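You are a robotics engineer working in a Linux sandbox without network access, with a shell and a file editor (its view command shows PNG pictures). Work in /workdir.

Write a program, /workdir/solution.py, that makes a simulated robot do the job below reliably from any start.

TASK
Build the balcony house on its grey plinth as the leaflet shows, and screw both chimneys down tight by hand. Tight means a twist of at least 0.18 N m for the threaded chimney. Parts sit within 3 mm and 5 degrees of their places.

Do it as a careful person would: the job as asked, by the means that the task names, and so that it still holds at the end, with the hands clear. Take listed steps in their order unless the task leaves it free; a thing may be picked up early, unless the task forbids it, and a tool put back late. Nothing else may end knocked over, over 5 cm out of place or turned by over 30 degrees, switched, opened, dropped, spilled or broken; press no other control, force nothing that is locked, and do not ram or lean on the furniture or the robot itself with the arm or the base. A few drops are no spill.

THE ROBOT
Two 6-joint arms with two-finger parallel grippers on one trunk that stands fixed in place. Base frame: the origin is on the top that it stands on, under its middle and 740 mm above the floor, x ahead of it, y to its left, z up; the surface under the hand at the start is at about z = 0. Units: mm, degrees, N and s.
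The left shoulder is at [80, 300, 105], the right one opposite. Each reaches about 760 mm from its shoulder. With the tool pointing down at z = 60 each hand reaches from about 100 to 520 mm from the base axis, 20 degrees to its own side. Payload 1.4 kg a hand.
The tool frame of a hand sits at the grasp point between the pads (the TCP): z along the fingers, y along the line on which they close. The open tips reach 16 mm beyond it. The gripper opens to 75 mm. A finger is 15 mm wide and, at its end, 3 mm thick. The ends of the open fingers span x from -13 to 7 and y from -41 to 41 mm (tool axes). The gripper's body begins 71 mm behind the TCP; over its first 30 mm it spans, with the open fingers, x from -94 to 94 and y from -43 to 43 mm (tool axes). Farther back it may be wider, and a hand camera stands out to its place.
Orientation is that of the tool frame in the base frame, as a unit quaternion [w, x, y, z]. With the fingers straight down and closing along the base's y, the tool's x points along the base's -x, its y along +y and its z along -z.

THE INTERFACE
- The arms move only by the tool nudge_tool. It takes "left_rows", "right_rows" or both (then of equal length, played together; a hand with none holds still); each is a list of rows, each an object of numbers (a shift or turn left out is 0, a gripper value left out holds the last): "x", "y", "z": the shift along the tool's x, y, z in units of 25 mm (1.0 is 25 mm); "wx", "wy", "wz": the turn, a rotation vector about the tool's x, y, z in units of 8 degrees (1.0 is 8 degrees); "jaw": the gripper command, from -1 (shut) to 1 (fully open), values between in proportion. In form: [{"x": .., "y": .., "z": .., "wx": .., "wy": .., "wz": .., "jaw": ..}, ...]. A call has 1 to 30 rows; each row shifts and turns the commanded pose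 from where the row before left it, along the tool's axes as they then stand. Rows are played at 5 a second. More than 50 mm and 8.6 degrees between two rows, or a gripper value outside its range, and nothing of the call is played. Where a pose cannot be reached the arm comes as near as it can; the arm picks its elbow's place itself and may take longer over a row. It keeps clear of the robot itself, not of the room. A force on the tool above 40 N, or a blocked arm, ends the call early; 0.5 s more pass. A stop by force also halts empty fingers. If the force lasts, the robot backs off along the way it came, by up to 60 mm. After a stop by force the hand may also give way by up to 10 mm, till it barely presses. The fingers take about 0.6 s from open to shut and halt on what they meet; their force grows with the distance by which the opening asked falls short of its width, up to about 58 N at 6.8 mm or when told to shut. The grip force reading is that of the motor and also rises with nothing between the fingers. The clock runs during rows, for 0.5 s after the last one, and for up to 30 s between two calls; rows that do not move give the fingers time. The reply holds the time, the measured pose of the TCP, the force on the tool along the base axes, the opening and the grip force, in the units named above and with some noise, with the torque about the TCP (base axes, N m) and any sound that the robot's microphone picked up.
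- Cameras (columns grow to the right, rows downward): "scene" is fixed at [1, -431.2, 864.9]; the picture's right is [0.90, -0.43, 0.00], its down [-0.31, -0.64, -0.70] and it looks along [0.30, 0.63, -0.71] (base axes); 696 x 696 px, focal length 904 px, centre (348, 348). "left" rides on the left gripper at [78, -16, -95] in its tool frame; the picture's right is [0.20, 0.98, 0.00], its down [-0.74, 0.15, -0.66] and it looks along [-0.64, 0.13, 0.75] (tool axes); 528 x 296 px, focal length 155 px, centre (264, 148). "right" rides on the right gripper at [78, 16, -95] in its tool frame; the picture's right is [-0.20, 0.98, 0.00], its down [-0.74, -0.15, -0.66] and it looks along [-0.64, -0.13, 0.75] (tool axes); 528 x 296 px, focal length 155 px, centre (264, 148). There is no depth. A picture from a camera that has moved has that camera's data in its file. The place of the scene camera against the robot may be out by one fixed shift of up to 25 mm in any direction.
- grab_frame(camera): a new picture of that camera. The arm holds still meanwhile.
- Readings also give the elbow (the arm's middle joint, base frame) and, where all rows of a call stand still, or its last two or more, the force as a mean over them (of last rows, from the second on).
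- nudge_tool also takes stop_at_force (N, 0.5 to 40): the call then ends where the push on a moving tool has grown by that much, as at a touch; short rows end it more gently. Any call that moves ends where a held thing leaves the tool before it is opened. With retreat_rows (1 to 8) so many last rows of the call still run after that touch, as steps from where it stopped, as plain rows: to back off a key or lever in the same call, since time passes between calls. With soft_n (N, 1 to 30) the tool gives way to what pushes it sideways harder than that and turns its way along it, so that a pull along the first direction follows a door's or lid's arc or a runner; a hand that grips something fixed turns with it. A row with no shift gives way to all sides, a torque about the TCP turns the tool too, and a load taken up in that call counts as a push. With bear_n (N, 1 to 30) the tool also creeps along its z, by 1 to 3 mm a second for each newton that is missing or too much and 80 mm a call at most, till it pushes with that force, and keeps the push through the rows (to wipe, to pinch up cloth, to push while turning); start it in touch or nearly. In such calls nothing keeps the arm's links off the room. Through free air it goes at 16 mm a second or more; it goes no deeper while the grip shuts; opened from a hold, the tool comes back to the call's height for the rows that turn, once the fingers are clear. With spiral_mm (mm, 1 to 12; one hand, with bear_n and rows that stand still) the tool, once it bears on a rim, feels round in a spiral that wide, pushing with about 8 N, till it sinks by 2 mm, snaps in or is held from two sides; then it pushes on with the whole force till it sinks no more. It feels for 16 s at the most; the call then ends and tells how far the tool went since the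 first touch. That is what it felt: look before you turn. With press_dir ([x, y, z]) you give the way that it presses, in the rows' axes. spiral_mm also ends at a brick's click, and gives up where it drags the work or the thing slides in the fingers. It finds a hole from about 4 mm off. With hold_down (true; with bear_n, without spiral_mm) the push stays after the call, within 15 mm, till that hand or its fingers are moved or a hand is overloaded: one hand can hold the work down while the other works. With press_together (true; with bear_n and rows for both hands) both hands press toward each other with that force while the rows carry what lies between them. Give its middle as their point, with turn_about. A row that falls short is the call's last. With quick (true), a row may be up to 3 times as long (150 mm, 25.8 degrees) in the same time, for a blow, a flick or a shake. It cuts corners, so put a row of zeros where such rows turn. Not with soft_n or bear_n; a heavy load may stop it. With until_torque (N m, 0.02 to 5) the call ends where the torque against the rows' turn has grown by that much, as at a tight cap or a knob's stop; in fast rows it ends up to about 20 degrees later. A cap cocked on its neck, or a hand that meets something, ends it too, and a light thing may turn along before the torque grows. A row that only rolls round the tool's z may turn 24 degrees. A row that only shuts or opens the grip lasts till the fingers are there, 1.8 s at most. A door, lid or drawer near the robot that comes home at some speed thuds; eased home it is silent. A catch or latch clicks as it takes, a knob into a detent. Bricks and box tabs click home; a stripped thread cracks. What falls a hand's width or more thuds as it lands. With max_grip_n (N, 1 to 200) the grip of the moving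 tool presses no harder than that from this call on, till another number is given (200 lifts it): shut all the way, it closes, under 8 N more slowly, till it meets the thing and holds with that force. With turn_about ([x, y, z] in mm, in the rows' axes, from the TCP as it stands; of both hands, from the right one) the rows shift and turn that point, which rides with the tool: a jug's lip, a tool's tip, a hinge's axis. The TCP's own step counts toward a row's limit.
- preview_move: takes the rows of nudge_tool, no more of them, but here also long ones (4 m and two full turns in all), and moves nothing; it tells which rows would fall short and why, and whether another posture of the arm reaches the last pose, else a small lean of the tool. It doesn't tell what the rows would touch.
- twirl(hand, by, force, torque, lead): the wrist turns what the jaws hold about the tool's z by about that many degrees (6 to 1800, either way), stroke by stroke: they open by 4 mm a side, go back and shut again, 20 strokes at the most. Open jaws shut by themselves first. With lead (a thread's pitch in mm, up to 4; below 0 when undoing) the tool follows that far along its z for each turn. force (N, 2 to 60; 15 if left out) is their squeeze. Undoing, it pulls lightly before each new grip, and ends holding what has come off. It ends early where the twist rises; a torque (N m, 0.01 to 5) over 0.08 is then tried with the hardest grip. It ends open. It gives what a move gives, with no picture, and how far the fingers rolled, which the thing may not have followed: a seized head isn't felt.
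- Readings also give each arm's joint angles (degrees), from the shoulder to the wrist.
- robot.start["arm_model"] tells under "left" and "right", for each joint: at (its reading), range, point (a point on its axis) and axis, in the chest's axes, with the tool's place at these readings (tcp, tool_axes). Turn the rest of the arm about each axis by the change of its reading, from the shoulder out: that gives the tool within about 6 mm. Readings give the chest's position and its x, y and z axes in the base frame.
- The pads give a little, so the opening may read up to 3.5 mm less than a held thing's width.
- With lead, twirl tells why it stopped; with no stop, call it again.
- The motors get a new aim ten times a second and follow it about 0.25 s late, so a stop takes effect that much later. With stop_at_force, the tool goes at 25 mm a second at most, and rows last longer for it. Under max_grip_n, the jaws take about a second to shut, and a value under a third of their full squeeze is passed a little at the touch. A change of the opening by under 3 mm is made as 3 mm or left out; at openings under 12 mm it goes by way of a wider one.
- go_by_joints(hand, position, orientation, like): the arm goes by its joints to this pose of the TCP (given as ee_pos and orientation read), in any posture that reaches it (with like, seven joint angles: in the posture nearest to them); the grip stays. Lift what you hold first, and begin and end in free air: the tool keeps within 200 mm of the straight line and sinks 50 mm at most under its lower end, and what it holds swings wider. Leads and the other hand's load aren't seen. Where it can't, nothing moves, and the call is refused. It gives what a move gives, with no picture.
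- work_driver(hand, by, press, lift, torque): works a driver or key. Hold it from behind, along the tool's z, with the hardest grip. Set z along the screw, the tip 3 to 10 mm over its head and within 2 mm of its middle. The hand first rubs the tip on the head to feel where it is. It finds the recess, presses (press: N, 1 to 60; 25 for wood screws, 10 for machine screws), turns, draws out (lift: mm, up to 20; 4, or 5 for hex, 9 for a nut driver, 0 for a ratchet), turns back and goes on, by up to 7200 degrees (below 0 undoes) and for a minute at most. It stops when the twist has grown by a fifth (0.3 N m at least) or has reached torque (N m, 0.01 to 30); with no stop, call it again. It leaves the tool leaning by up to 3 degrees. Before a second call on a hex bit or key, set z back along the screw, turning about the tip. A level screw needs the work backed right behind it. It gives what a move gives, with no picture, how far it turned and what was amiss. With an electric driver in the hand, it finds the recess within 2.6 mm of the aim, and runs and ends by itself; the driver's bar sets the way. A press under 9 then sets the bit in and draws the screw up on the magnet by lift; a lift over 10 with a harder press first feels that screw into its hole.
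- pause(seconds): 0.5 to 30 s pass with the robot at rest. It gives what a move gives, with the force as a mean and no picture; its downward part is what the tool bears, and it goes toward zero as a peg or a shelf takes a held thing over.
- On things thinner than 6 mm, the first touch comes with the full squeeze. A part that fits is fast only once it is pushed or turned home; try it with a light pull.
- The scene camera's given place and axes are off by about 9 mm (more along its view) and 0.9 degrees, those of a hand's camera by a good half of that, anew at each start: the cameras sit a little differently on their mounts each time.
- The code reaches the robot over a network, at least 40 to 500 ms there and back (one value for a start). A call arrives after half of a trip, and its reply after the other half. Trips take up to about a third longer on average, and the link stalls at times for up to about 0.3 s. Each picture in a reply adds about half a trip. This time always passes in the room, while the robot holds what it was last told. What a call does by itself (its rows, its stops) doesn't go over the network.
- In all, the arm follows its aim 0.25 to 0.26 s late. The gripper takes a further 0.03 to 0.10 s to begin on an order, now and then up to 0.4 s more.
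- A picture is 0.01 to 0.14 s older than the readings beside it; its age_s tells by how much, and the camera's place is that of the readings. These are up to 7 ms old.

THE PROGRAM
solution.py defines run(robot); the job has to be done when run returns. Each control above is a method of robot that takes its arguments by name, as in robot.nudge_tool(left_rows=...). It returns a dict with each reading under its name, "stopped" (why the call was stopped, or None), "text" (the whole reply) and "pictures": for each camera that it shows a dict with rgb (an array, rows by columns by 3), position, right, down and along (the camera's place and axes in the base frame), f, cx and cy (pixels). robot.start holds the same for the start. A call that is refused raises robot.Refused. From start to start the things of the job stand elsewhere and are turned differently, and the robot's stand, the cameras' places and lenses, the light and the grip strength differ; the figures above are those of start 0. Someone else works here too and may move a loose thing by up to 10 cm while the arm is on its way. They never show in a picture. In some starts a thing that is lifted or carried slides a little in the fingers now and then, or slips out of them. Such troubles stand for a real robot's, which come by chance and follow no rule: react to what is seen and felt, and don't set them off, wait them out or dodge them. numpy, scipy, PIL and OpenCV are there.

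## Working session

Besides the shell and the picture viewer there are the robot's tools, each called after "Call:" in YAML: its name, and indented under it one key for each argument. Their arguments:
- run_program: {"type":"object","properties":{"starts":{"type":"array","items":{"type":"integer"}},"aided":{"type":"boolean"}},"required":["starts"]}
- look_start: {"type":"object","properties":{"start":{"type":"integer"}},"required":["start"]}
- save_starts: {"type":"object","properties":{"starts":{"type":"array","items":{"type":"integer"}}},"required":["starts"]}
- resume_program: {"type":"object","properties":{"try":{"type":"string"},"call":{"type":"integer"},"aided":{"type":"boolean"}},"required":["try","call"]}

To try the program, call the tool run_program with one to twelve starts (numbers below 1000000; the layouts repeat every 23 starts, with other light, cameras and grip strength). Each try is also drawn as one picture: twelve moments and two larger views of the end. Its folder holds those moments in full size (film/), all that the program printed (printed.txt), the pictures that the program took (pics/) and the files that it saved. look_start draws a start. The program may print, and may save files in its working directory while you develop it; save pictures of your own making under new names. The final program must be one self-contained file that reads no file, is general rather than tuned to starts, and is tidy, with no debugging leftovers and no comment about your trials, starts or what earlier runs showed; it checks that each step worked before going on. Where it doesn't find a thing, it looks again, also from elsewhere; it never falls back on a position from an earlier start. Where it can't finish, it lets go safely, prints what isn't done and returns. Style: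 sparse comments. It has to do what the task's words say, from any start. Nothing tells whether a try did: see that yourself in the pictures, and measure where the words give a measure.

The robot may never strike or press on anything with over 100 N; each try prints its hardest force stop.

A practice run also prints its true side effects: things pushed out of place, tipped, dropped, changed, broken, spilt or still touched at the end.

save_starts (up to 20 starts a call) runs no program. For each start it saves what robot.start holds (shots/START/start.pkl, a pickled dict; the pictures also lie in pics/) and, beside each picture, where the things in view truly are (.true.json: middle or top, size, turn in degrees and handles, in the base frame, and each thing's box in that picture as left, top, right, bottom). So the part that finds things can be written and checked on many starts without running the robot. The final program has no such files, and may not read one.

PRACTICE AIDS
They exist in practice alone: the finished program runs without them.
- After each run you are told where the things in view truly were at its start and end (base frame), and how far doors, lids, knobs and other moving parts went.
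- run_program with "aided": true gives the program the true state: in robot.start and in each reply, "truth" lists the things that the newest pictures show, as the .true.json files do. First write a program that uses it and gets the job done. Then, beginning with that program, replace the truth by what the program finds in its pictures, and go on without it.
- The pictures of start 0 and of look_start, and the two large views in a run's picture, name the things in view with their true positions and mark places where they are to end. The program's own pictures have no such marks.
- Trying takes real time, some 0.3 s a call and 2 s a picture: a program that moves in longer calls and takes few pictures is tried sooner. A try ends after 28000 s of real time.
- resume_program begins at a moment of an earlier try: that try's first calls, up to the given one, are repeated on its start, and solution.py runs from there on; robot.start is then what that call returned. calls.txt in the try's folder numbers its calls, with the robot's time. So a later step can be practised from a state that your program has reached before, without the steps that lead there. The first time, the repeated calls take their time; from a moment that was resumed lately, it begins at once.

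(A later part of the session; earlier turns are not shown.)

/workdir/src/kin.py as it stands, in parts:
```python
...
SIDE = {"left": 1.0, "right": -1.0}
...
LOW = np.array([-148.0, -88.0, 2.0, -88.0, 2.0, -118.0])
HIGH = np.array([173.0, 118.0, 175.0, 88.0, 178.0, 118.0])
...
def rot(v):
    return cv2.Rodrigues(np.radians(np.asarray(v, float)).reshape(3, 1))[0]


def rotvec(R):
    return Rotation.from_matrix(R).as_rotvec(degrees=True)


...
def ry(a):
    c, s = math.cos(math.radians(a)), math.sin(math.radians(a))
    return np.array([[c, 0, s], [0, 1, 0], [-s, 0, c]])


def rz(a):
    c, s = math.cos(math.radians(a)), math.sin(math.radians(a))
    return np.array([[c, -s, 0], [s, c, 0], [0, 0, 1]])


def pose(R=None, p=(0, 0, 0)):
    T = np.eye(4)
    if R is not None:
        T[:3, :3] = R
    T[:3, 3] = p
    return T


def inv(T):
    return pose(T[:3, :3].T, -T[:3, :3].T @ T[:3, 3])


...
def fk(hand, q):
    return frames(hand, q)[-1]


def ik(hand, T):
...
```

Call:
run_program:
  starts: [2]
  aided: true

```text
start 2: the program ran to its end; ended at 80 s after 75 calls; force stops 0; side effects: none; picture: runs/003_start2/film.png
truly, at the start (base frame, mm): house plinth middle [363.0, 122.0, 106.0], turned -91.0 degrees; ground storey middle [254.0, 496.0, 35.0], turned -111.0 degrees; balcony floor middle [210.0, 302.0, 9.0], turned 161.0 degrees; upper storey middle [617.0, 406.0, 36.0], turned -43.0 degrees; tiled roof middle [409.0, 497.0, 18.0], turned -71.0 degrees; house door middle [430.0, -105.0, 38.0], turned -90.0 degrees; balcony shutter middle [430.0, -47.0, 38.0], turned -90.0 degrees; balcony shutter middle [430.0, -163.0, 38.0], turned -90.0 degrees; baluster middle [510.0, 141.0, 20.0], turned 120.0 degrees; baluster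 middle [378.0, 294.0, 20.0], turned 1.0 degrees; baluster middle [379.0, 11.0, 20.0], turned 159.0 degrees; baluster middle [318.0, 11.0, 20.0], turned -10.0 degrees; handrail middle [467.0, 245.0, 6.0], turned -98.0 degrees; threaded chimney middle [225.0, 13.0, 15.0], turned 13.0 degrees; threaded chimney middle [216.0, 85.0, 15.0], turned -97.0 degrees; bus roof middle [380.0, -305.0, 13.0], turned 0.0 degrees
truly, at the end (base frame, mm): house plinth middle [363.0, 122.0, 106.0], turned -91.0 degrees; ground storey middle [254.0, 496.0, 35.0], turned -111.0 degrees; balcony floor middle [210.0, 302.0, 9.0], turned 161.0 degrees; upper storey middle [617.0, 406.0, 36.0], turned -43.0 degrees; tiled roof middle [409.0, 497.0, 18.0], turned -71.0 degrees; house door middle [430.0, -105.0, 38.0], turned -90.0 degrees; balcony shutter middle [430.0, -47.0, 38.0], turned -90.0 degrees; balcony shutter middle [430.0, -163.0, 38.0], turned -90.0 degrees; baluster middle [510.0, 141.0, 20.0], turned 120.0 degrees; baluster middle [378.0, 294.0, 20.0], turned 1.0 degrees; baluster middle [379.0, 11.0, 20.0], turned 159.0 degrees; baluster middle [318.0, 11.0, 20.0], turned -10.0 degrees; handrail middle [467.0, 245.0, 6.0], turned -98.0 degrees; threaded chimney middle [225.0, 13.0, 15.0], turned 13.0 degrees; threaded chimney middle [216.0, 85.0, 15.0], turned -97.0 degrees; bus roof middle [380.0, -305.0, 13.0], turned 0.0 degrees
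 clear posture reaches the last pose from here)', 'left hand would fall short': 'row 1 (row 1: joint 4 at its end (1 is at the shoulder); short by 134.0 mm and 0.0 degrees; no clear posture reaches the last pose from here)', 'truth': [{'name': 'house plinth', 'centre': [363.0, 122.0, 106.0], 'size': [170.0, 120.0, 212.0], 'yaw': -91.0, 'tilt': 0, 'foot_top_z': [0.0, 213.0]}, {'name': 'ground storey', 'centre': [254.0, 496.0, 35.0], 'size': [140.0, 46.0, 70.0], 'yaw': -111.0, 'tilt': 0, 'foot_top_z': [0.0, 70.0]}, {'name': 'balcony floor', 'centre': [210.0, 302.0, 9.0], 'size': [156.0, 95.0, 18.0], 'yaw': 161.0, 'tilt': 0, 'foot_top_z': [0.0, 18.0]}, {'name': 'upper storey', 'centre': [617.0, 406.0, 36.0], 'size': [140.0, 46.0, 72.0], 'yaw': -43.0, 'tilt': 0, 'foot_top_z': [0.0, 72.0]}, {'name': 'tiled roof', 'centre': [409.0, 497.0, 18.0], 'size': [176.0, 92.0, 36.0], 'yaw': -71.0, 'tilt': 0, 'foot_top_z': [0.0, 36.0]}, {'name': 'house door', 'centre': [430.0, -105.0, 38.0], 'size': [36.0, 8.0, 63.0], 'yaw': -90.0, 'tilt': 0, 'foot_top_z': [6.0, 69.0]}, {'name': 'balcony shutter', 'centre': [430.0, -47.0, 38.0], 'size': [28.0, 8.0, 63.0], 'yaw': -90.0, 'tilt': 0, 'foot_top_z': [6.0, 69.0]}, {'name': 'balcony shutter', 'centre': [430.0, -163.0, 38.0], 'size': [28.0, 8.0, 63.0], 'yaw': -90.0, 'tilt': 0, 'foot_top_z': [6.0, 69.0]}, {'name': 'baluster', 'centre': [510.0, 141.0, 20.0], 'size': [13.0, 13.0, 40.0], 'yaw': 120.0, 'tilt': 0, 'foot_top_z': [0.0, 40.0]}, {'name': 'baluster', 'centre': [378.0, 294.0, 20.0], 'size': [13.0, 13.0, 40.0], 'yaw': 1.0, 'tilt': 0, 'foot_top_z': [0.0, 40.0]}, {'name': 'baluster', 'centre': [379.0, 11.0, 20.0], 'size': [13.0, 13.0, 40.0], 'yaw': 159.0, 'tilt': 0, 'foot_top_z': [0.0, 40.0]}, {'name': 'baluster', 'centre': [318.0, 11.0, 20.0],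 'size': [13.0, 13.0, 40.0], 'yaw': -10.0, 'tilt': 0, 'foot_top_z': [0.0, 40.0]}, {'name': 'handrail', 'centre': [467.0, 245.0, 6.0], 'size': [140.0, 16.0, 11.0], 'yaw': -98.0, 'tilt': 0, 'foot_top_z': [0.0, 11.0]}, {'name': 'threaded chimney', 'centre': [225.0, 13.0, 15.0], 'size': [26.0, 26.0, 30.0], 'yaw': 13.0, 'tilt': 0, 'foot_top_z': [0.0, 30.0]}, {'name': 'threaded chimney', 'centre': [216.0, 85.0, 15.0], 'size': [26.0, 26.0, 30.0], 'yaw': -97.0, 'tilt': 0, 'foot_top_z': [0.0, 30.0]}, {'name': 'bus roof', 'centre': [380.0, -305.0, 13.0], 'size': [188.0, 58.0, 26.0], 'yaw': 0.0, 'tilt': 0, 'foot_top_z': [0.0, 26.0]}], 'pictures': {}}
cpu 0.06448841094970703
/workdir/runs/003_start2 2
```

```bash
cd /workdir; ls -la runs/003_start2 runs/003_start2/*/ | head -50; cut -c1-260 runs/003_start2/printed.txt | grep -v "^right_\|^chest" | head -120; head -5 runs/003_start2/calls.txt
```

```text
runs/003_start2:
total 1236
drwxr-xr-x 4 agent agent    4096 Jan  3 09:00 .
drwxr-xr-x 3 agent agent    4096 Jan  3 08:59 ..
-rw-r--r-- 1 agent agent    1562 Jan  1  1970 calls.txt
drwxr-xr-x 2 agent agent    4096 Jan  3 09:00 film
-rw-r--r-- 1 agent agent 1218151 Jan  1  1970 film.png
drwxr-xr-x 2 agent agent    4096 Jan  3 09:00 pics
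-rw-r--r-- 1 agent agent   13113 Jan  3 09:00 printed.txt
-rw-r--r-- 1 agent agent    4343 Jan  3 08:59 solution.py

runs/003_start2/film/:
total 2864
drwxr-xr-x 2 agent agent   4096 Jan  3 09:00 .
drwxr-xr-x 4 agent agent   4096 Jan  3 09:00 ..
-rw-r--r-- 1 agent agent 246277 Jan  1  1970 00_0s.png
-rw-r--r-- 1 agent agent 239903 Jan  1  1970 01_6s.png
-rw-r--r-- 1 agent agent 240498 Jan  1  1970 02_17s.png
-rw-r--r-- 1 agent agent 240776 Jan  1  1970 03_22s.png
-rw-r--r-- 1 agent agent 240505 Jan  1  1970 04_32s.png
-rw-r--r-- 1 agent agent 240309 Jan  1  1970 05_38s.png
-rw-r--r-- 1 agent agent 240310 Jan  1  1970 06_48s.png
-rw-r--r-- 1 agent agent 240281 Jan  1  1970 07_53s.png
-rw-r--r-- 1 agent agent 240054 Jan  1  1970 08_64s.png
-rw-r--r-- 1 agent agent 240080 Jan  1  1970 09_69s.png
-rw-r--r-- 1 agent agent 247151 Jan  1  1970 10_79s.png
-rw-r--r-- 1 agent agent 247151 Jan  1  1970 11_80s.png

runs/003_start2/pics/:
total 2244
drwxr-xr-x 2 agent agent   4096 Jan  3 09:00 .
drwxr-xr-x 4 agent agent   4096 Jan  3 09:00 ..
-rw-r--r-- 1 agent agent    195 Jan  1  1970 000_left.json
-rw-r--r-- 1 agent agent 261409 Jan  1  1970 000_left.png
-rw-r--r-- 1 agent agent    194 Jan  1  1970 000_right.json
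-rw-r--r-- 1 agent agent 234191 Jan  1  1970 000_right.png
-rw-r--r-- 1 agent agent    196 Jan  1  1970 000_scene.json
-rw-r--r-- 1 agent agent 744777 Jan  1  1970 000_scene.png
-rw-r--r-- 1 agent agent    195 Jan  1  1970 087_left.json
-rw-r--r-- 1 agent agent 270617 Jan  1  1970 087_left.png
-rw-r--r-- 1 agent agent    196 Jan  1  1970 088_scene.json
-rw-r--r-- 1 agent agent 747150 Jan  1  1970 088_scene.png
dict_keys(['stopped', 'text', 'clock', 'left_ee_pos', 'left_orientation', 'left_force', 'left_wrist_torque', 'left_gripper_width', 'left_grip_force', 'left_joint angles', 'left_elbow', 'right_ee_pos', 'right_orientation', 'right_force', 'right_wrist_torque', '
[{'name': 'house plinth', 'centre': [363.0, 122.0, 106.0], 'size': [170.0, 120.0, 212.0], 'yaw': -91.0, 'tilt': 0, 'foot_top_z': [0.0, 213.0]}, {'name': 'ground storey', 'centre': [254.0, 496.0, 35.0], 'size': [140.0, 46.0, 70.0], 'yaw': -111.0, 'tilt': 0, 'fo
0.8 1.3 [397.6, 294.6, 121.3] [ 0.6 24.9 75.1 80.3 89.5  0.5] [-0.1, 0.0, -0.3] None []
clock: 1.3
left_ee_pos: [397.6, 294.6, 121.3]
left_orientation: [-0.003, 0.0, 1.0, -0.004]
left_force: [-0.1, 0.0, -0.3]
left_mean force: [-0.13, -0.04, 0.1]
left_wrist_torque: [0.0, 0.07, -0.01]
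left_gripper_width: 75.0
left_grip_force: 0.1
left_joint angles: [0.6, 24.9, 0.0, 75.1, 80.3, 89.5, 0.5]
left_elbow: [190.9, 298.9, 345.0]
left joints allow a turn about the tool's z of: [120.0, -120.0]
dict_keys(['stopped', 'text', 'clock', 'left_ee_pos', 'left_orientation', 'left_force', 'left_mean force', 'left_wrist_torque', 'left_gripper_width', 'left_grip_force', 'left_joint angles', 'left_elbow', 'right_ee_pos', 'right_orientation', 'right_force', 'rig
0.8 2.8 [397.6, 294.6, 121.3] [ 0.6 24.9 75.1 80.3 89.5  0.5] [-0.7, 1.0, -0.1] None []
0.8 4.2 [397.6, 294.6, 121.3] [ 0.6 24.9 75.1 80.3 89.5  0.5] [1.5, 0.3, -0.1] None []
0.8 5.6 [397.6, 294.6, 121.3] [ 0.6 24.9 75.1 80.3 89.5  0.5] [-0.2, 0.1, 0.1] None []
1.2 7.2 [324.9, 295.1, 158.6] [ 0.6  8.5 87.8 83.8 89.5  0.7] [0.8, -0.3, -0.8] None []
0.9 8.6 [324.8, 295.1, 158.6] [ 0.6  8.5 87.8 83.8 89.5  0.6] [0.7, 0.1, 0.1] None []
0.8 10.1 [324.8, 295.1, 158.6] [ 0.6  8.5 87.8 83.8 89.5  0.6] [1.0, -0.3, 1.1] None []
0.9 11.4 [324.8, 295.1, 158.6] [ 0.6  8.5 87.8 83.8 89.5  0.6] [1.6, -0.5, 0.9] None []
small y
0.9 12.5 [323.5, 295.4, 158.2] [ 0.6  8.4 88.1 83.8 89.5  0.6] [1.2, -0.6, 0.0] None []
0.6 13.5 [323.6, 295.8, 158.1] [ 0.5  8.4 88.1 83.8 89.5  0.6] [0.3, -0.2, 0.7] None []
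0.6 14.5 [323.9, 296.0, 158.1] [ 0.5  8.4 88.1 83.8 89.5  0.5] [0.7, 0.5, -0.3] None []
0.6 15.5 [323.9, 296.0, 158.1] [ 0.5  8.4 88.1 83.8 89.5  0.5] [1.0, -0.4, 0.4] None []
0.6 16.5 [323.9, 296.0, 158.1] [ 0.5  8.4 88.1 83.8 89.5  0.5] [2.1, 0.4, -0.3] None []
0.9 17.6 [323.8, 297.3, 158.0] [ 0.2  8.4 88.1 83.8 89.5  0.3] [0.5, 0.1, 0.0] None []
0.6 18.6 [323.8, 297.3, 158.0] [ 0.2  8.4 88.1 83.8 89.5  0.3] [0.8, 0.1, 0.1] None []
0.8 19.8 [323.7, 298.1, 158.0] [ 0.1  8.4 88.1 83.7 89.5  0.1] [0.0, -0.3, -0.2] None []
0.7 20.9 [323.6, 299.1, 157.9] [-0.1  8.4 88.1 83.8 89.5  0. ] [0.1, 0.3, -1.0] None []
0.7 21.9 [323.8, 299.6, 157.8] [-0.2  8.4 88.1 83.8 89.5 -0.1] [0.4, -0.6, -0.2] None []
1.0 23.0 [323.8, 299.6, 157.8] [-0.2  8.4 88.1 83.8 89.5 -0.1] [-0.5, 0.6, 0.6] None []
0.8 24.2 [323.8, 300.6, 157.9] [-0.4  8.4 88.1 83.8 89.5 -0.2] [0.1, -1.0, 0.2] None []
0.7 25.2 [323.8, 300.1, 157.9] [-0.3  8.4 88.1 83.7 89.5 -0.2] [0.2, -0.2, 0.2] None []
0.8 26.3 [323.7, 299.6, 158.0] [-0.2  8.4 88.1 83.8 89.5 -0.2] [0.1, -0.4, -0.4] None []
0.7 27.3 [323.7, 299.2, 158.0] [-0.1  8.4 88.1 83.8 89.5 -0.2] [0.6, 0.0, -1.2] None []
0.9 28.3 [323.8, 298.7, 158.1] [ 0.   8.4 88.1 83.7 89.5 -0.1] [0.4, 0.4, -0.3] None []
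0.6 29.3 [323.8, 297.9, 157.8] [ 0.1  8.4 88.1 83.8 89.5  0. ] [-0.3, 0.1, -0.9] None []
0.7 30.4 [323.7, 296.8, 158.1] [ 0.3  8.4 88.1 83.7 89.5  0.2] [0.2, 1.0, -0.2] None []
0.6 31.4 [323.6, 296.1, 158.0] [ 0.5  8.4 88.1 83.7 89.5  0.4] [-0.6, 0.6, 0.3] None []
0.6 32.4 [323.8, 295.2, 158.0] [ 0.7  8.4 88.1 83.7 89.5  0.5] [0.8, 0.4, -0.2] None []
0.9 33.5 [323.6, 293.6, 157.9] [ 0.9  8.4 88.1 83.7 89.5  0.8] [-0.4, 0.2, -0.6] None []
0.6 34.5 [323.7, 292.7, 158.0] [ 1.1  8.4 88.1 83.7 89.5  0.9] [0.0, 0.1, 0.1] None []
0.6 35.5 [323.4, 291.6, 158.1] [ 1.3  8.4 88.1 83.8 89.5  1.2] [0.5, -0.7, 0.4] None []
0.6 36.6 [323.1, 290.7, 158.1] [ 1.4  8.4 88.1 83.9 89.5  1.3] [-0.1, -0.2, 0.3] None []
small x
0.6 37.6 [323.3, 290.7, 158.0] [ 1.4  8.4 88.1 83.9 89.5  1.3] [-0.4, -0.2, -0.4] None []
1.0 38.6 [323.3, 290.7, 157.9] [ 1.4  8.4 88.1 83.9 89.5  1.3] [0.9, -0.3, -0.8] None []
0.6 39.7 [323.7, 290.2, 158.6] [ 1.6  8.4 87.9 83.9 89.5  1.5] [-0.5, 0.3, -0.3] None []
0.6 40.8 [324.6, 289.5, 159.2] [ 1.7  8.5 87.6 83.9 89.5  1.6] [-0.9, 0.5, -0.6] None []
0.6 41.8 [325.8, 289.8, 159.1] [ 1.6  8.7 87.4 83.9 89.5  1.6] [-0.9, -1.3, -0.2] None []
0.6 42.9 [326.6, 289.8, 159.0] [ 1.6  8.9 87.3 83.9 89.5  1.5] [-0.4, 0.4, -0.8] None []
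1.0 43.9 [327.8, 289.7, 159.4] [ 1.6  9.2 86.8 84.  89.5  1.5] [-0.5, 0.6, 0.8] None []
0.6 44.9 [329.2, 290.2, 159.0] [ 1.5  9.5 86.6 84.  89.5  1.5] [-0.8, -0.4, -0.8] None []
0.6 45.9 [329.6, 289.7, 158.7] [ 1.6  9.7 86.4 84.  89.5  1.5] [-0.6, -0.4, 0.0] None []
0.6 47.0 [330.4, 289.8, 158.6] [ 1.6  9.8 86.3 84.  89.5  1.5] [-1.2, -0.2, -0.6] None []
0.6 48.1 [330.1, 289.8, 158.9] [ 1.6  9.8 86.3 84.1 89.5  1.5] [-1.3, 0.6, -0.3] None []
1.0 49.2 [330.2, 289.6, 158.9] [ 1.6  9.8 86.3 84.  89.5  1.6] [0.0, -0.2, -0.5] None []
0.6 50.2 [330.2, 289.9, 158.9] [ 1.6  9.8 86.2 84.  89.5  1.5] [0.6, -0.9, -0.6] None []
0.6 51.3 [330.2, 289.7, 159.0] [ 1.6  9.8 86.2 84.  89.5  1.6] [0.7, 1.0, 0.2] None []
0.6 52.3 [330.0, 289.7, 158.4] [ 1.6  9.8 86.4 84.1 89.5  1.5] [1.0, -0.2, 1.0] None []
0.6 53.4 [329.4, 289.9, 158.2] [ 1.6  9.7 86.5 84.1 89.5  1.5] [1.4, -0.7, 0.1] None []
1.0 54.4 [329.1, 289.8, 158.0] [ 1.6  9.7 86.6 84.1 89.5  1.6] [1.1, -0.5, 0.6] None []
0.6 55.4 [327.7, 289.8, 158.7] [ 1.6  9.4 86.8 84.1 89.5  1.6] [1.3, -0.2, 0.3] None []
0.6 56.5 [326.0, 289.8, 158.6] [ 1.6  9.1 87.2 84.1 89.5  1.6] [1.0, 0.3, 0.0] None []
0.6 57.5 [325.3, 290.0, 158.1] [ 1.6  9.  87.4 84.1 89.5  1.5] [1.2, 0.1, 0.4] None []
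small z
0.7 58.6 [323.5, 290.1, 157.3] [ 1.6  8.8 87.9 84.  89.5  1.5] [0.6, 0.6, 0.3] None []
1.0 59.6 [323.4, 289.7, 156.6] [ 1.6  8.8 88.  83.9 89.5  1.6] [1.2, -0.3, 0.0] None []
0.6 60.6 [322.9, 289.6, 156.1] [ 1.6  8.8 88.3 83.8 89.5  1.6] [0.6, 0.4, 0.6] None []
0.7 61.8 [322.8, 290.2, 154.9] [ 1.5  8.7 88.6 83.5 89.5  1.5] [0.9, -0.1, 1.0] None []
0.6 62.8 [322.9, 290.5, 154.0] [ 1.5  8.6 88.9 83.3 89.5  1.5] [0.7, 0.4, 1.0] None []
0.6 63.7 [322.7, 289.6, 153.3] [ 1.7  8.6 89.1 83.1 89.5  1.6] [1.3, 0.6, 0.3] None []
1.1 64.7 [323.0, 289.7, 152.6] [ 1.6  8.6 89.2 82.9 89.5  1.6] [1.0, -0.1, 0.3] None []
0.7 65.8 [322.5, 289.5, 150.9] [ 1.7  8.5 89.7 82.6 89.5  1.6] [-0.2, 0.6, 0.7] None []
0.7 66.8 [322.8, 289.5, 150.0] [ 1.6  8.5 89.9 82.3 89.5  1.6] [2.3, -0.4, 0.2] None []
0.7 67.9 [322.4, 289.4, 149.1] [ 1.7  8.4 90.2 82.2 89.5  1.6] [1.4, -0.2, 0.3] None []
0.7 68.9 [322.6, 289.5, 149.1] [ 1.7  8.4 90.2 82.1 89.5  1.6] [0.9, 1.0, -0.4] None []
1.1 69.9 [322.5, 289.5, 149.1] [ 1.7  8.4 90.2 82.2 89.5  1.6] [0.7, 0.1, 0.4] None []
0.8 71.0 [322.3, 289.6, 149.2] [ 1.7  8.4 90.2 82.2 89.5  1.6] [0.7, -0.1, 0.3] None []
0.8 72.1 [322.2, 289.6, 149.4] [ 1.7  8.4 90.1 82.3 89.5  1.6] [-0.5, 0.9, -1.0] None []
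0.8 73.1 [322.2, 289.6, 149.4] [ 1.7  8.4 90.1 82.3 89.5  1.6] [0.1, -0.1, -0.9] None []
0.8 74.1 [322.4, 289.3, 150.8] [ 1.7  8.5 89.7 82.6 89.5  1.6] [-1.4, 0.5, -2.0] None []
1.0 75.2 [322.9, 289.6, 152.7] [ 1.7  8.5 89.3 82.9 89.5  1.6] [-0.1, 0.0, -0.8] None []
0.6 76.2 [322.8, 289.7, 154.6] [ 1.6  8.4 88.9 83.2 89.5  1.6] [-0.7, 0.7, -1.1] None []
0.7 77.2 [322.6, 290.2, 155.3] [ 1.6  8.4 88.8 83.4 89.5  1.6] [0.2, 0.4, -0.4] None []
0.7 78.3 [322.6, 290.0, 156.6] [ 1.6  8.4 88.4 83.7 89.5  1.6] [-0.7, -0.1, -0.3] None []
0.7121622562408447 dict_keys(['stopped', 'text', 'taken', 'truth', 'pictures']) taken
1.0471656322479248 dict_keys(['stopped', 'text', 'taken', 'truth', 'pictures']) taken
{'stopped': None, 'text': 'left hand would fall short: row 1 (row 1: joint 4 at its end (1 is at the shoulder); short by 134.0 mm and 0.0 degrees; no clear posture reaches the last pose from here)', 'left hand would fall short': 'row 1 (row 1: joint 4 at its e
cpu 0.06448841094970703
/workdir/runs/003_start2 2
1 1.3 s nudge_tool
2 2.8 s nudge_tool
3 4.2 s nudge_tool
4 5.6 s nudge_tool
5 7.2 s nudge_tool
```

```bash
cd /workdir
cat > probelib.py <<'EOF'
import pickle, time
np.set_printoptions(precision=2,suppress=True,linewidth=200)
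def row(A,B):
    D=inv(A)@B; w=rotvec(D[:3,:3])/8; d=D[:3,3]/25
    return dict(x=float(d[0]),y=float(d[1]),z=float(d[2]),wx=float(w[0]),wy=float(w[1]),wz=float(w[2]))
def okq(q): return q is not None and (q>LOW+[2,2,25,2,2,2]).all() and (q<HIGH-2).all()
class P:
    def __init__(s,robot,h):
        s.robot=robot; s.h=h; s.r=robot.start; s.shots=[]
    @property
    def T(s): return pose(Rotation.from_quat(s.r[s.h+'_orientation'],scalar_first=True).as_matrix(), s.r[s.h+'_ee_pos'])
    @property
    def q(s): return np.array(s.r[s.h+'_joint angles'])[[0,1,3,4,5,6]]
    def call(s,rows,**k):
        for i in range(0,len(rows),30):
            s.r=s.robot.nudge_tool(**{s.h+'_rows':rows[i:i+30]},**k)
            if s.r['stopped']: print('STOP',s.r['stopped']); break
    def path(s,Ts,**k):
        s.call([row(a,b) for a,b in zip(Ts,Ts[1:])],**k)
    def joint(s,T):
        q0=s.q; q1=ik(s.h,T); assert okq(q1),q1
        n=2
        while True:
            Ts=[fk(s.h,q0+(q1-q0)*t) for t in np.linspace(0,1,n)]
            if all(np.linalg.norm((b-a)[:3,3])<40 and np.linalg.norm(rotvec(a[:3,:3].T@b[:3,:3]))<8.3 for a,b in zip(Ts,Ts[1:])): break
            n+=1
        s.path(Ts)
    def line(s,T,step=30,**k):
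        A=s.T; w=rotvec(A[:3,:3].T@T[:3,:3]); d=T[:3,3]-A[:3,3]
        n=int(max(np.linalg.norm(d)/step,np.linalg.norm(w)/8))+1
        s.path([pose(A[:3,:3]@rot(w*t),A[:3,3]+d*t) for t in np.linspace(0,1,n+1)],**k)
    def az(s,p): return math.degrees(math.atan2(p[1]-300*SIDE[s.h],p[0]-60))
    def tool(s,p,lean=0,roll=0,daz=0):
        for l in range(lean,90):
            T=pose(rz(s.az(p)+daz)@ry(180-l)@rz(roll),p)
            if okq(ik(s.h,T)): return T
    def high(s,p,z=270): return s.tool([p[0],p[1],z],35)
    def shot(s,tag,cam=None):
        s.call([{}])
        g=s.robot.grab_frame(camera=cam or s.h)
        s.shots.append(dict(tag=tag,h=s.h,q=s.q,T=s.T,pic=g['pictures'][cam or s.h],cam=cam or s.h,w=s.r[s.h+'_gripper_width'],truth=g.get('truth')))
        pickle.dump(s.shots,open(f'shots_{s.h}.pkl','wb'))
EOF
cat > probe2.py <<'EOF'
def run(robot):
    a=P(robot,'left'); tr={}
    for t in robot.start['truth']: tr.setdefault(t['name'],[]).append(t)
    def at(name,p,i=0):
        t=tr[name][i]; return rz(t['yaw'])@np.array(p,float)+[t['centre'][0],t['centre'][1],0]
    def go(T,tag):
        a.joint(T); a.shot(tag); print(tag,a.q,'err',a.T[:3,3]-T[:3,3],rotvec(a.T[:3,:3]@T[:3,:3].T))
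    a.joint(a.high(a.T[:3,3]))
    rng=np.random.default_rng(1)
    c=at('house plinth',[0,0,0])
    n=0
    while n<24:
        p=c+[rng.uniform(-90,30),rng.uniform(-40,90),rng.uniform(255,300)]
        T=a.tool(p,int(rng.uniform(25,45)),rng.uniform(-70,70),rng.uniform(-35,35))
        if T is None or T[2,2]>-0.6: continue
        go(T,'plinth'); n+=1
    for name,z,views in [('ground storey',100,[(0,0),(0,70),(0,-70),(0,110),(0,-110)]),('balcony floor',50,[(0,0),(0,70),(0,-70)]),('tiled roof',65,[(0,0),(0,70),(0,-70)]),('upper storey',105,[(0,0),(0,60),(0,-60)])]:
        p=at(name,[0,0,z])
        a.joint(a.high(p,260))
        for lean,roll in views:
            go(a.tool(p+[0,0,40],lean,roll),name)
            a.line(a.tool(p,lean,roll)); a.shot(name)
            a.line(a.tool(p+[0,0,40],lean,roll))
        a.joint(a.high(p,260))
    for name,i,z in [('threaded chimney',1,55),('baluster',1,65),('house door',0,95)]:
        p=at(name,[0,0,z],i)
        a.joint(a.high(p,270)); a.line(a.tool(p+[0,0,30],0,0)); a.shot(name)
        a.line(a.tool(p,0,0)); a.shot(name)
        if name!='house door':
            a.line(a.tool(p-[0,0,30],0,0)); a.shot(name)
            a.line(a.tool(p-[0,0,30],30,0)); a.shot(name)
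        a.shot(name,'scene')
        a.line(a.high(p,270))
EOF
cat src/kin.py probelib.py probe2.py > solution.py
```

```text
(no output)
```

Call:
run_program:
  starts: [2]
  aided: true

```text
start 2: the program ran to its end; ended at 289 s after 221 calls; force stops 0; side effects: none; picture: runs/004_start2/film.png
truly, at the start (base frame, mm): house plinth middle [363.0, 122.0, 106.0], turned -91.0 degrees; ground storey middle [254.0, 496.0, 35.0], turned -111.0 degrees; balcony floor middle [210.0, 302.0, 9.0], turned 161.0 degrees; upper storey middle [617.0, 406.0, 36.0], turned -43.0 degrees; tiled roof middle [409.0, 497.0, 18.0], turned -71.0 degrees; house door middle [430.0, -105.0, 38.0], turned -90.0 degrees; balcony shutter middle [430.0, -47.0, 38.0], turned -90.0 degrees; balcony shutter middle [430.0, -163.0, 38.0], turned -90.0 degrees; baluster middle [510.0, 141.0, 20.0], turned 120.0 degrees; baluster middle [378.0, 294.0, 20.0], turned 1.0 degrees; baluster middle [379.0, 11.0, 20.0], turned 159.0 degrees; baluster middle [318.0, 11.0, 20.0], turned -10.0 degrees; handrail middle [467.0, 245.0, 6.0], turned -98.0 degrees; threaded chimney middle [225.0, 13.0, 15.0], turned 13.0 degrees; threaded chimney middle [216.0, 85.0, 15.0], turned -97.0 degrees; bus roof middle [380.0, -305.0, 13.0], turned 0.0 degrees
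truly, at the end (base frame, mm): house plinth middle [363.0, 122.0, 106.0], turned -91.0 degrees; ground storey middle [254.0, 496.0, 35.0], turned -111.0 degrees; balcony floor middle [210.0, 302.0, 9.0], turned 161.0 degrees; upper storey middle [617.0, 406.0, 36.0], turned -43.0 degrees; tiled roof middle [409.0, 497.0, 18.0], turned -71.0 degrees; house door middle [430.0, -105.0, 38.0], turned -90.0 degrees; balcony shutter middle [430.0, -47.0, 38.0], turned -90.0 degrees; balcony shutter middle [430.0, -163.0, 38.0], turned -90.0 degrees; baluster middle [378.0, 294.0, 20.0], turned 1.0 degrees; baluster middle [379.0, 11.0, 20.0], turned 159.0 degrees; baluster middle [318.0, 11.0, 20.0], turned -10.0 degrees; handrail middle [467.0, 245.0, 6.0], turned -98.0 degrees; threaded chimney middle [225.0, 13.0, 15.0], turned 13.0 degrees; threaded chimney middle [280.0, 64.0, 15.0], turned -103.0 degrees; bus roof middle [380.0, -305.0, 13.0], turned 0.0 degrees; bus bumper middle [407.0, -386.0, 7.0], turned -90.0 degrees
-1.69] [0.43 0.26 1.2 ]
plinth [ 44.4  -9.4  83.6  66.5  82.  -56.9] err [ 0.41 -5.92  2.04] [-0.75 -0.71 -0.51]
plinth [ 18.4 -21.5  92.5  66.2  81.2  39.3] err [ 0.07 -0.21  0.97] [ 0.39  0.35 -0.7 ]
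plinth [ 34.3  13.1  55.   83.8 108.6   8.8] err [0.53 0.75 0.87] [-1.07 -0.31  0.79]
plinth [ 20.4   3.6  65.4  84.   82.1 -54.2] err [ 2.98 -0.72 -1.12] [ 1.19  0.31 -0.23]
plinth [29.4 15.6 48.  85.  81.   2.5] err [-3.75  4.15  3.65] [-0.08 -0.65 -0.1 ]
plinth [28.7 14.2 55.5 85.4 84.7 23.7] err [ 1.64 -5.91 -3.03] [-0.12  0.83 -0.76]
plinth [ 34.2 -20.6  92.5  69.2  89.7 -22. ] err [-1.51  1.89 -0.02] [0.13 0.12 1.04]
plinth [ 21.3   9.   56.4  84.8  78.7 -26.5] err [-0.98 -2.08  2.04] [ 0.04 -1.02 -0.07]
plinth [26.8 16.1 53.4 85.4 95.9 48. ] err [-1.94  2.18  1.74] [-0.68  0.39 -0.75]
plinth [ 37.    6.5  67.4  74.1  91.  -22.6] err [ 3.75  0.07 -3.83] [1.03 0.38 1.24]
plinth [18.  -1.8 70.2 79.4 83.2 -4.5] err [ 4.52 -2.06  0.81] [ 0.   -0.99 -1.37]
plinth [36.5 -7.  80.  76.6 90.  28.2] err [-3.17  0.98  1.73] [-0.48  1.06  0.25]
plinth [ 28.9   4.8  65.   76.7 113.3  18.3] err [-2.5  -2.41  1.9 ] [-0.68 -0.02  0.27]
plinth [16.6  2.6 75.2 74.3 71.6  8.7] err [ 1.94  2.95 -2.77] [0.97 0.2  0.41]
ground storey [-45.7   9.7  90.4  79.   90.2   0.1] err [-1.6  2.1  0.6] [ 0.88 -0.63  0.5 ]
ground storey [-37.3   5.1  95.5  79.1  90.1 -62. ] err [1.5 2.3 1.5] [ 0.2  -0.16 -0.  ]
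ground storey [-53.1   4.7  95.4  79.4  89.8  61.5] err [2.  0.  3.9] [ 0.26 -0.44 -0.64]
ground storey [ -36.5   -0.7  101.4   79.2   90.  -100.1] err [2.7 3.7 1.9] [ 0.1  -0.06  1.11]
ground storey [-54.4  -2.1 102.5  78.8  89.8 100.3] err [0.9 0.7 3.3] [ 0.46 -0.57 -0.59]
balcony floor [  0.4 -17.4 127.1  70.8  90.2   0.3] err [-3.9 -2.7  1.1] [ 0.23  0.35 -0.88]
balcony floor [ 12.7 -22.3 129.2  71.9  89.9 -55.7] err [ 6.2 -0.1  4.6] [-0.43 -1.23  0.84]
balcony floor [-13.6 -23.1 130.6  72.3  90.2  56.3] err [-1.  -3.1  1. ] [ 0.32 -0.05 -0.87]
tiled roof [-30.   40.8  53.3  84.2  89.7   0. ] err [2.  4.2 1.2] [ 0.19 -0.85  0.57]
tiled roof [-23.7  34.2  64.6  81.8  90.1 -63.7] err [-1.1 -0.4 -0.1] [-0.12  0.66  0.57]
tiled roof [-34.7  33.3  65.   81.2  90.1  63.9] err [ 1.8 -2.4  4.5] [ 0.36 -0.46 -0.93]
upper storey [-10.6  53.4  25.7  63.4  90.1  -0.2] err [ 5.9 -0.2  5.2] [ 0.54 -1.44 -0.15]
upper storey [ -6.7  50.6  32.   65.2  91.8 -56.1] err [0.  2.  3.6] [-0.46 -0.39  0.26]
upper storey [-14.7  51.3  32.6  64.8  88.5  55.5] err [ 0.9 -1.1 -6.7] [ 0.87  0.9  -0.69]
```

```bash
cd /workdir; cat > vw.py <<'EOF'
import cv2, numpy as np
def mont(ims, cols, path, scale=1.0, labels=None):
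    ims=[cv2.resize(np.ascontiguousarray(i),None,fx=scale,fy=scale,interpolation=cv2.INTER_CUBIC if scale>1 else cv2.INTER_AREA) if scale!=1 else i.copy() for i in ims]
    h=max(i.shape[0] for i in ims); w=max(i.shape[1] for i in ims)
    rows=(len(ims)+cols-1)//cols
    M=np.zeros((rows*h,cols*w,3),np.uint8)
    for k,i in enumerate(ims):
        i=np.ascontiguousarray(i)
        if labels: cv2.putText(i,str(labels[k]),(3,14),0,0.5,(255,255,0),1)
        M[k//cols*h:k//cols*h+i.shape[0],k%cols*w:k%cols*w+i.shape[1]]=i
    cv2.imwrite(path,M[...,::-1])
EOF
python3 - <<'EOF'
import pickle
from vw import *
S=pickle.load(open('runs/004_start2/shots_left.pkl','rb'))
print([(i,s['tag'][:6]) for i,s in enumerate(S)][24:])
idx=[0,13,25,27,29,33,35,37,41,43,47,49]
mont([S[i]['pic']['rgb'] for i in idx],3,'v/a.png',1.25,idx)
idx=list(range(52,len(S)))
idx=[i for i in idx if S[i]['cam']=='left']
mont([S[i]['pic']['rgb'] for i in idx][3:],3,'v/b.png',1.25,idx[3:])
EOF
```

```text
[(24, 'ground'), (25, 'ground'), (26, 'ground'), (27, 'ground'), (28, 'ground'), (29, 'ground'), (30, 'ground'), (31, 'ground'), (32, 'ground'), (33, 'ground'), (34, 'balcon'), (35, 'balcon'), (36, 'balcon'), (37, 'balcon'), (38, 'balcon'), (39, 'balcon'), (40, 'tiled '), (41, 'tiled '), (42, 'tiled '), (43, 'tiled '), (44, 'tiled '), (45, 'tiled '), (46, 'upper '), (47, 'upper '), (48, 'upper '), (49, 'upper '), (50, 'upper '), (51, 'upper '), (52, 'thread'), (53, 'thread'), (54, 'thread'), (55, 'thread'), (56, 'thread'), (57, 'balust'), (58, 'balust'), (59, 'balust'), (60, 'balust'), (61, 'balust'), (62, 'house '), (63, 'house '), (64, 'house ')]
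```

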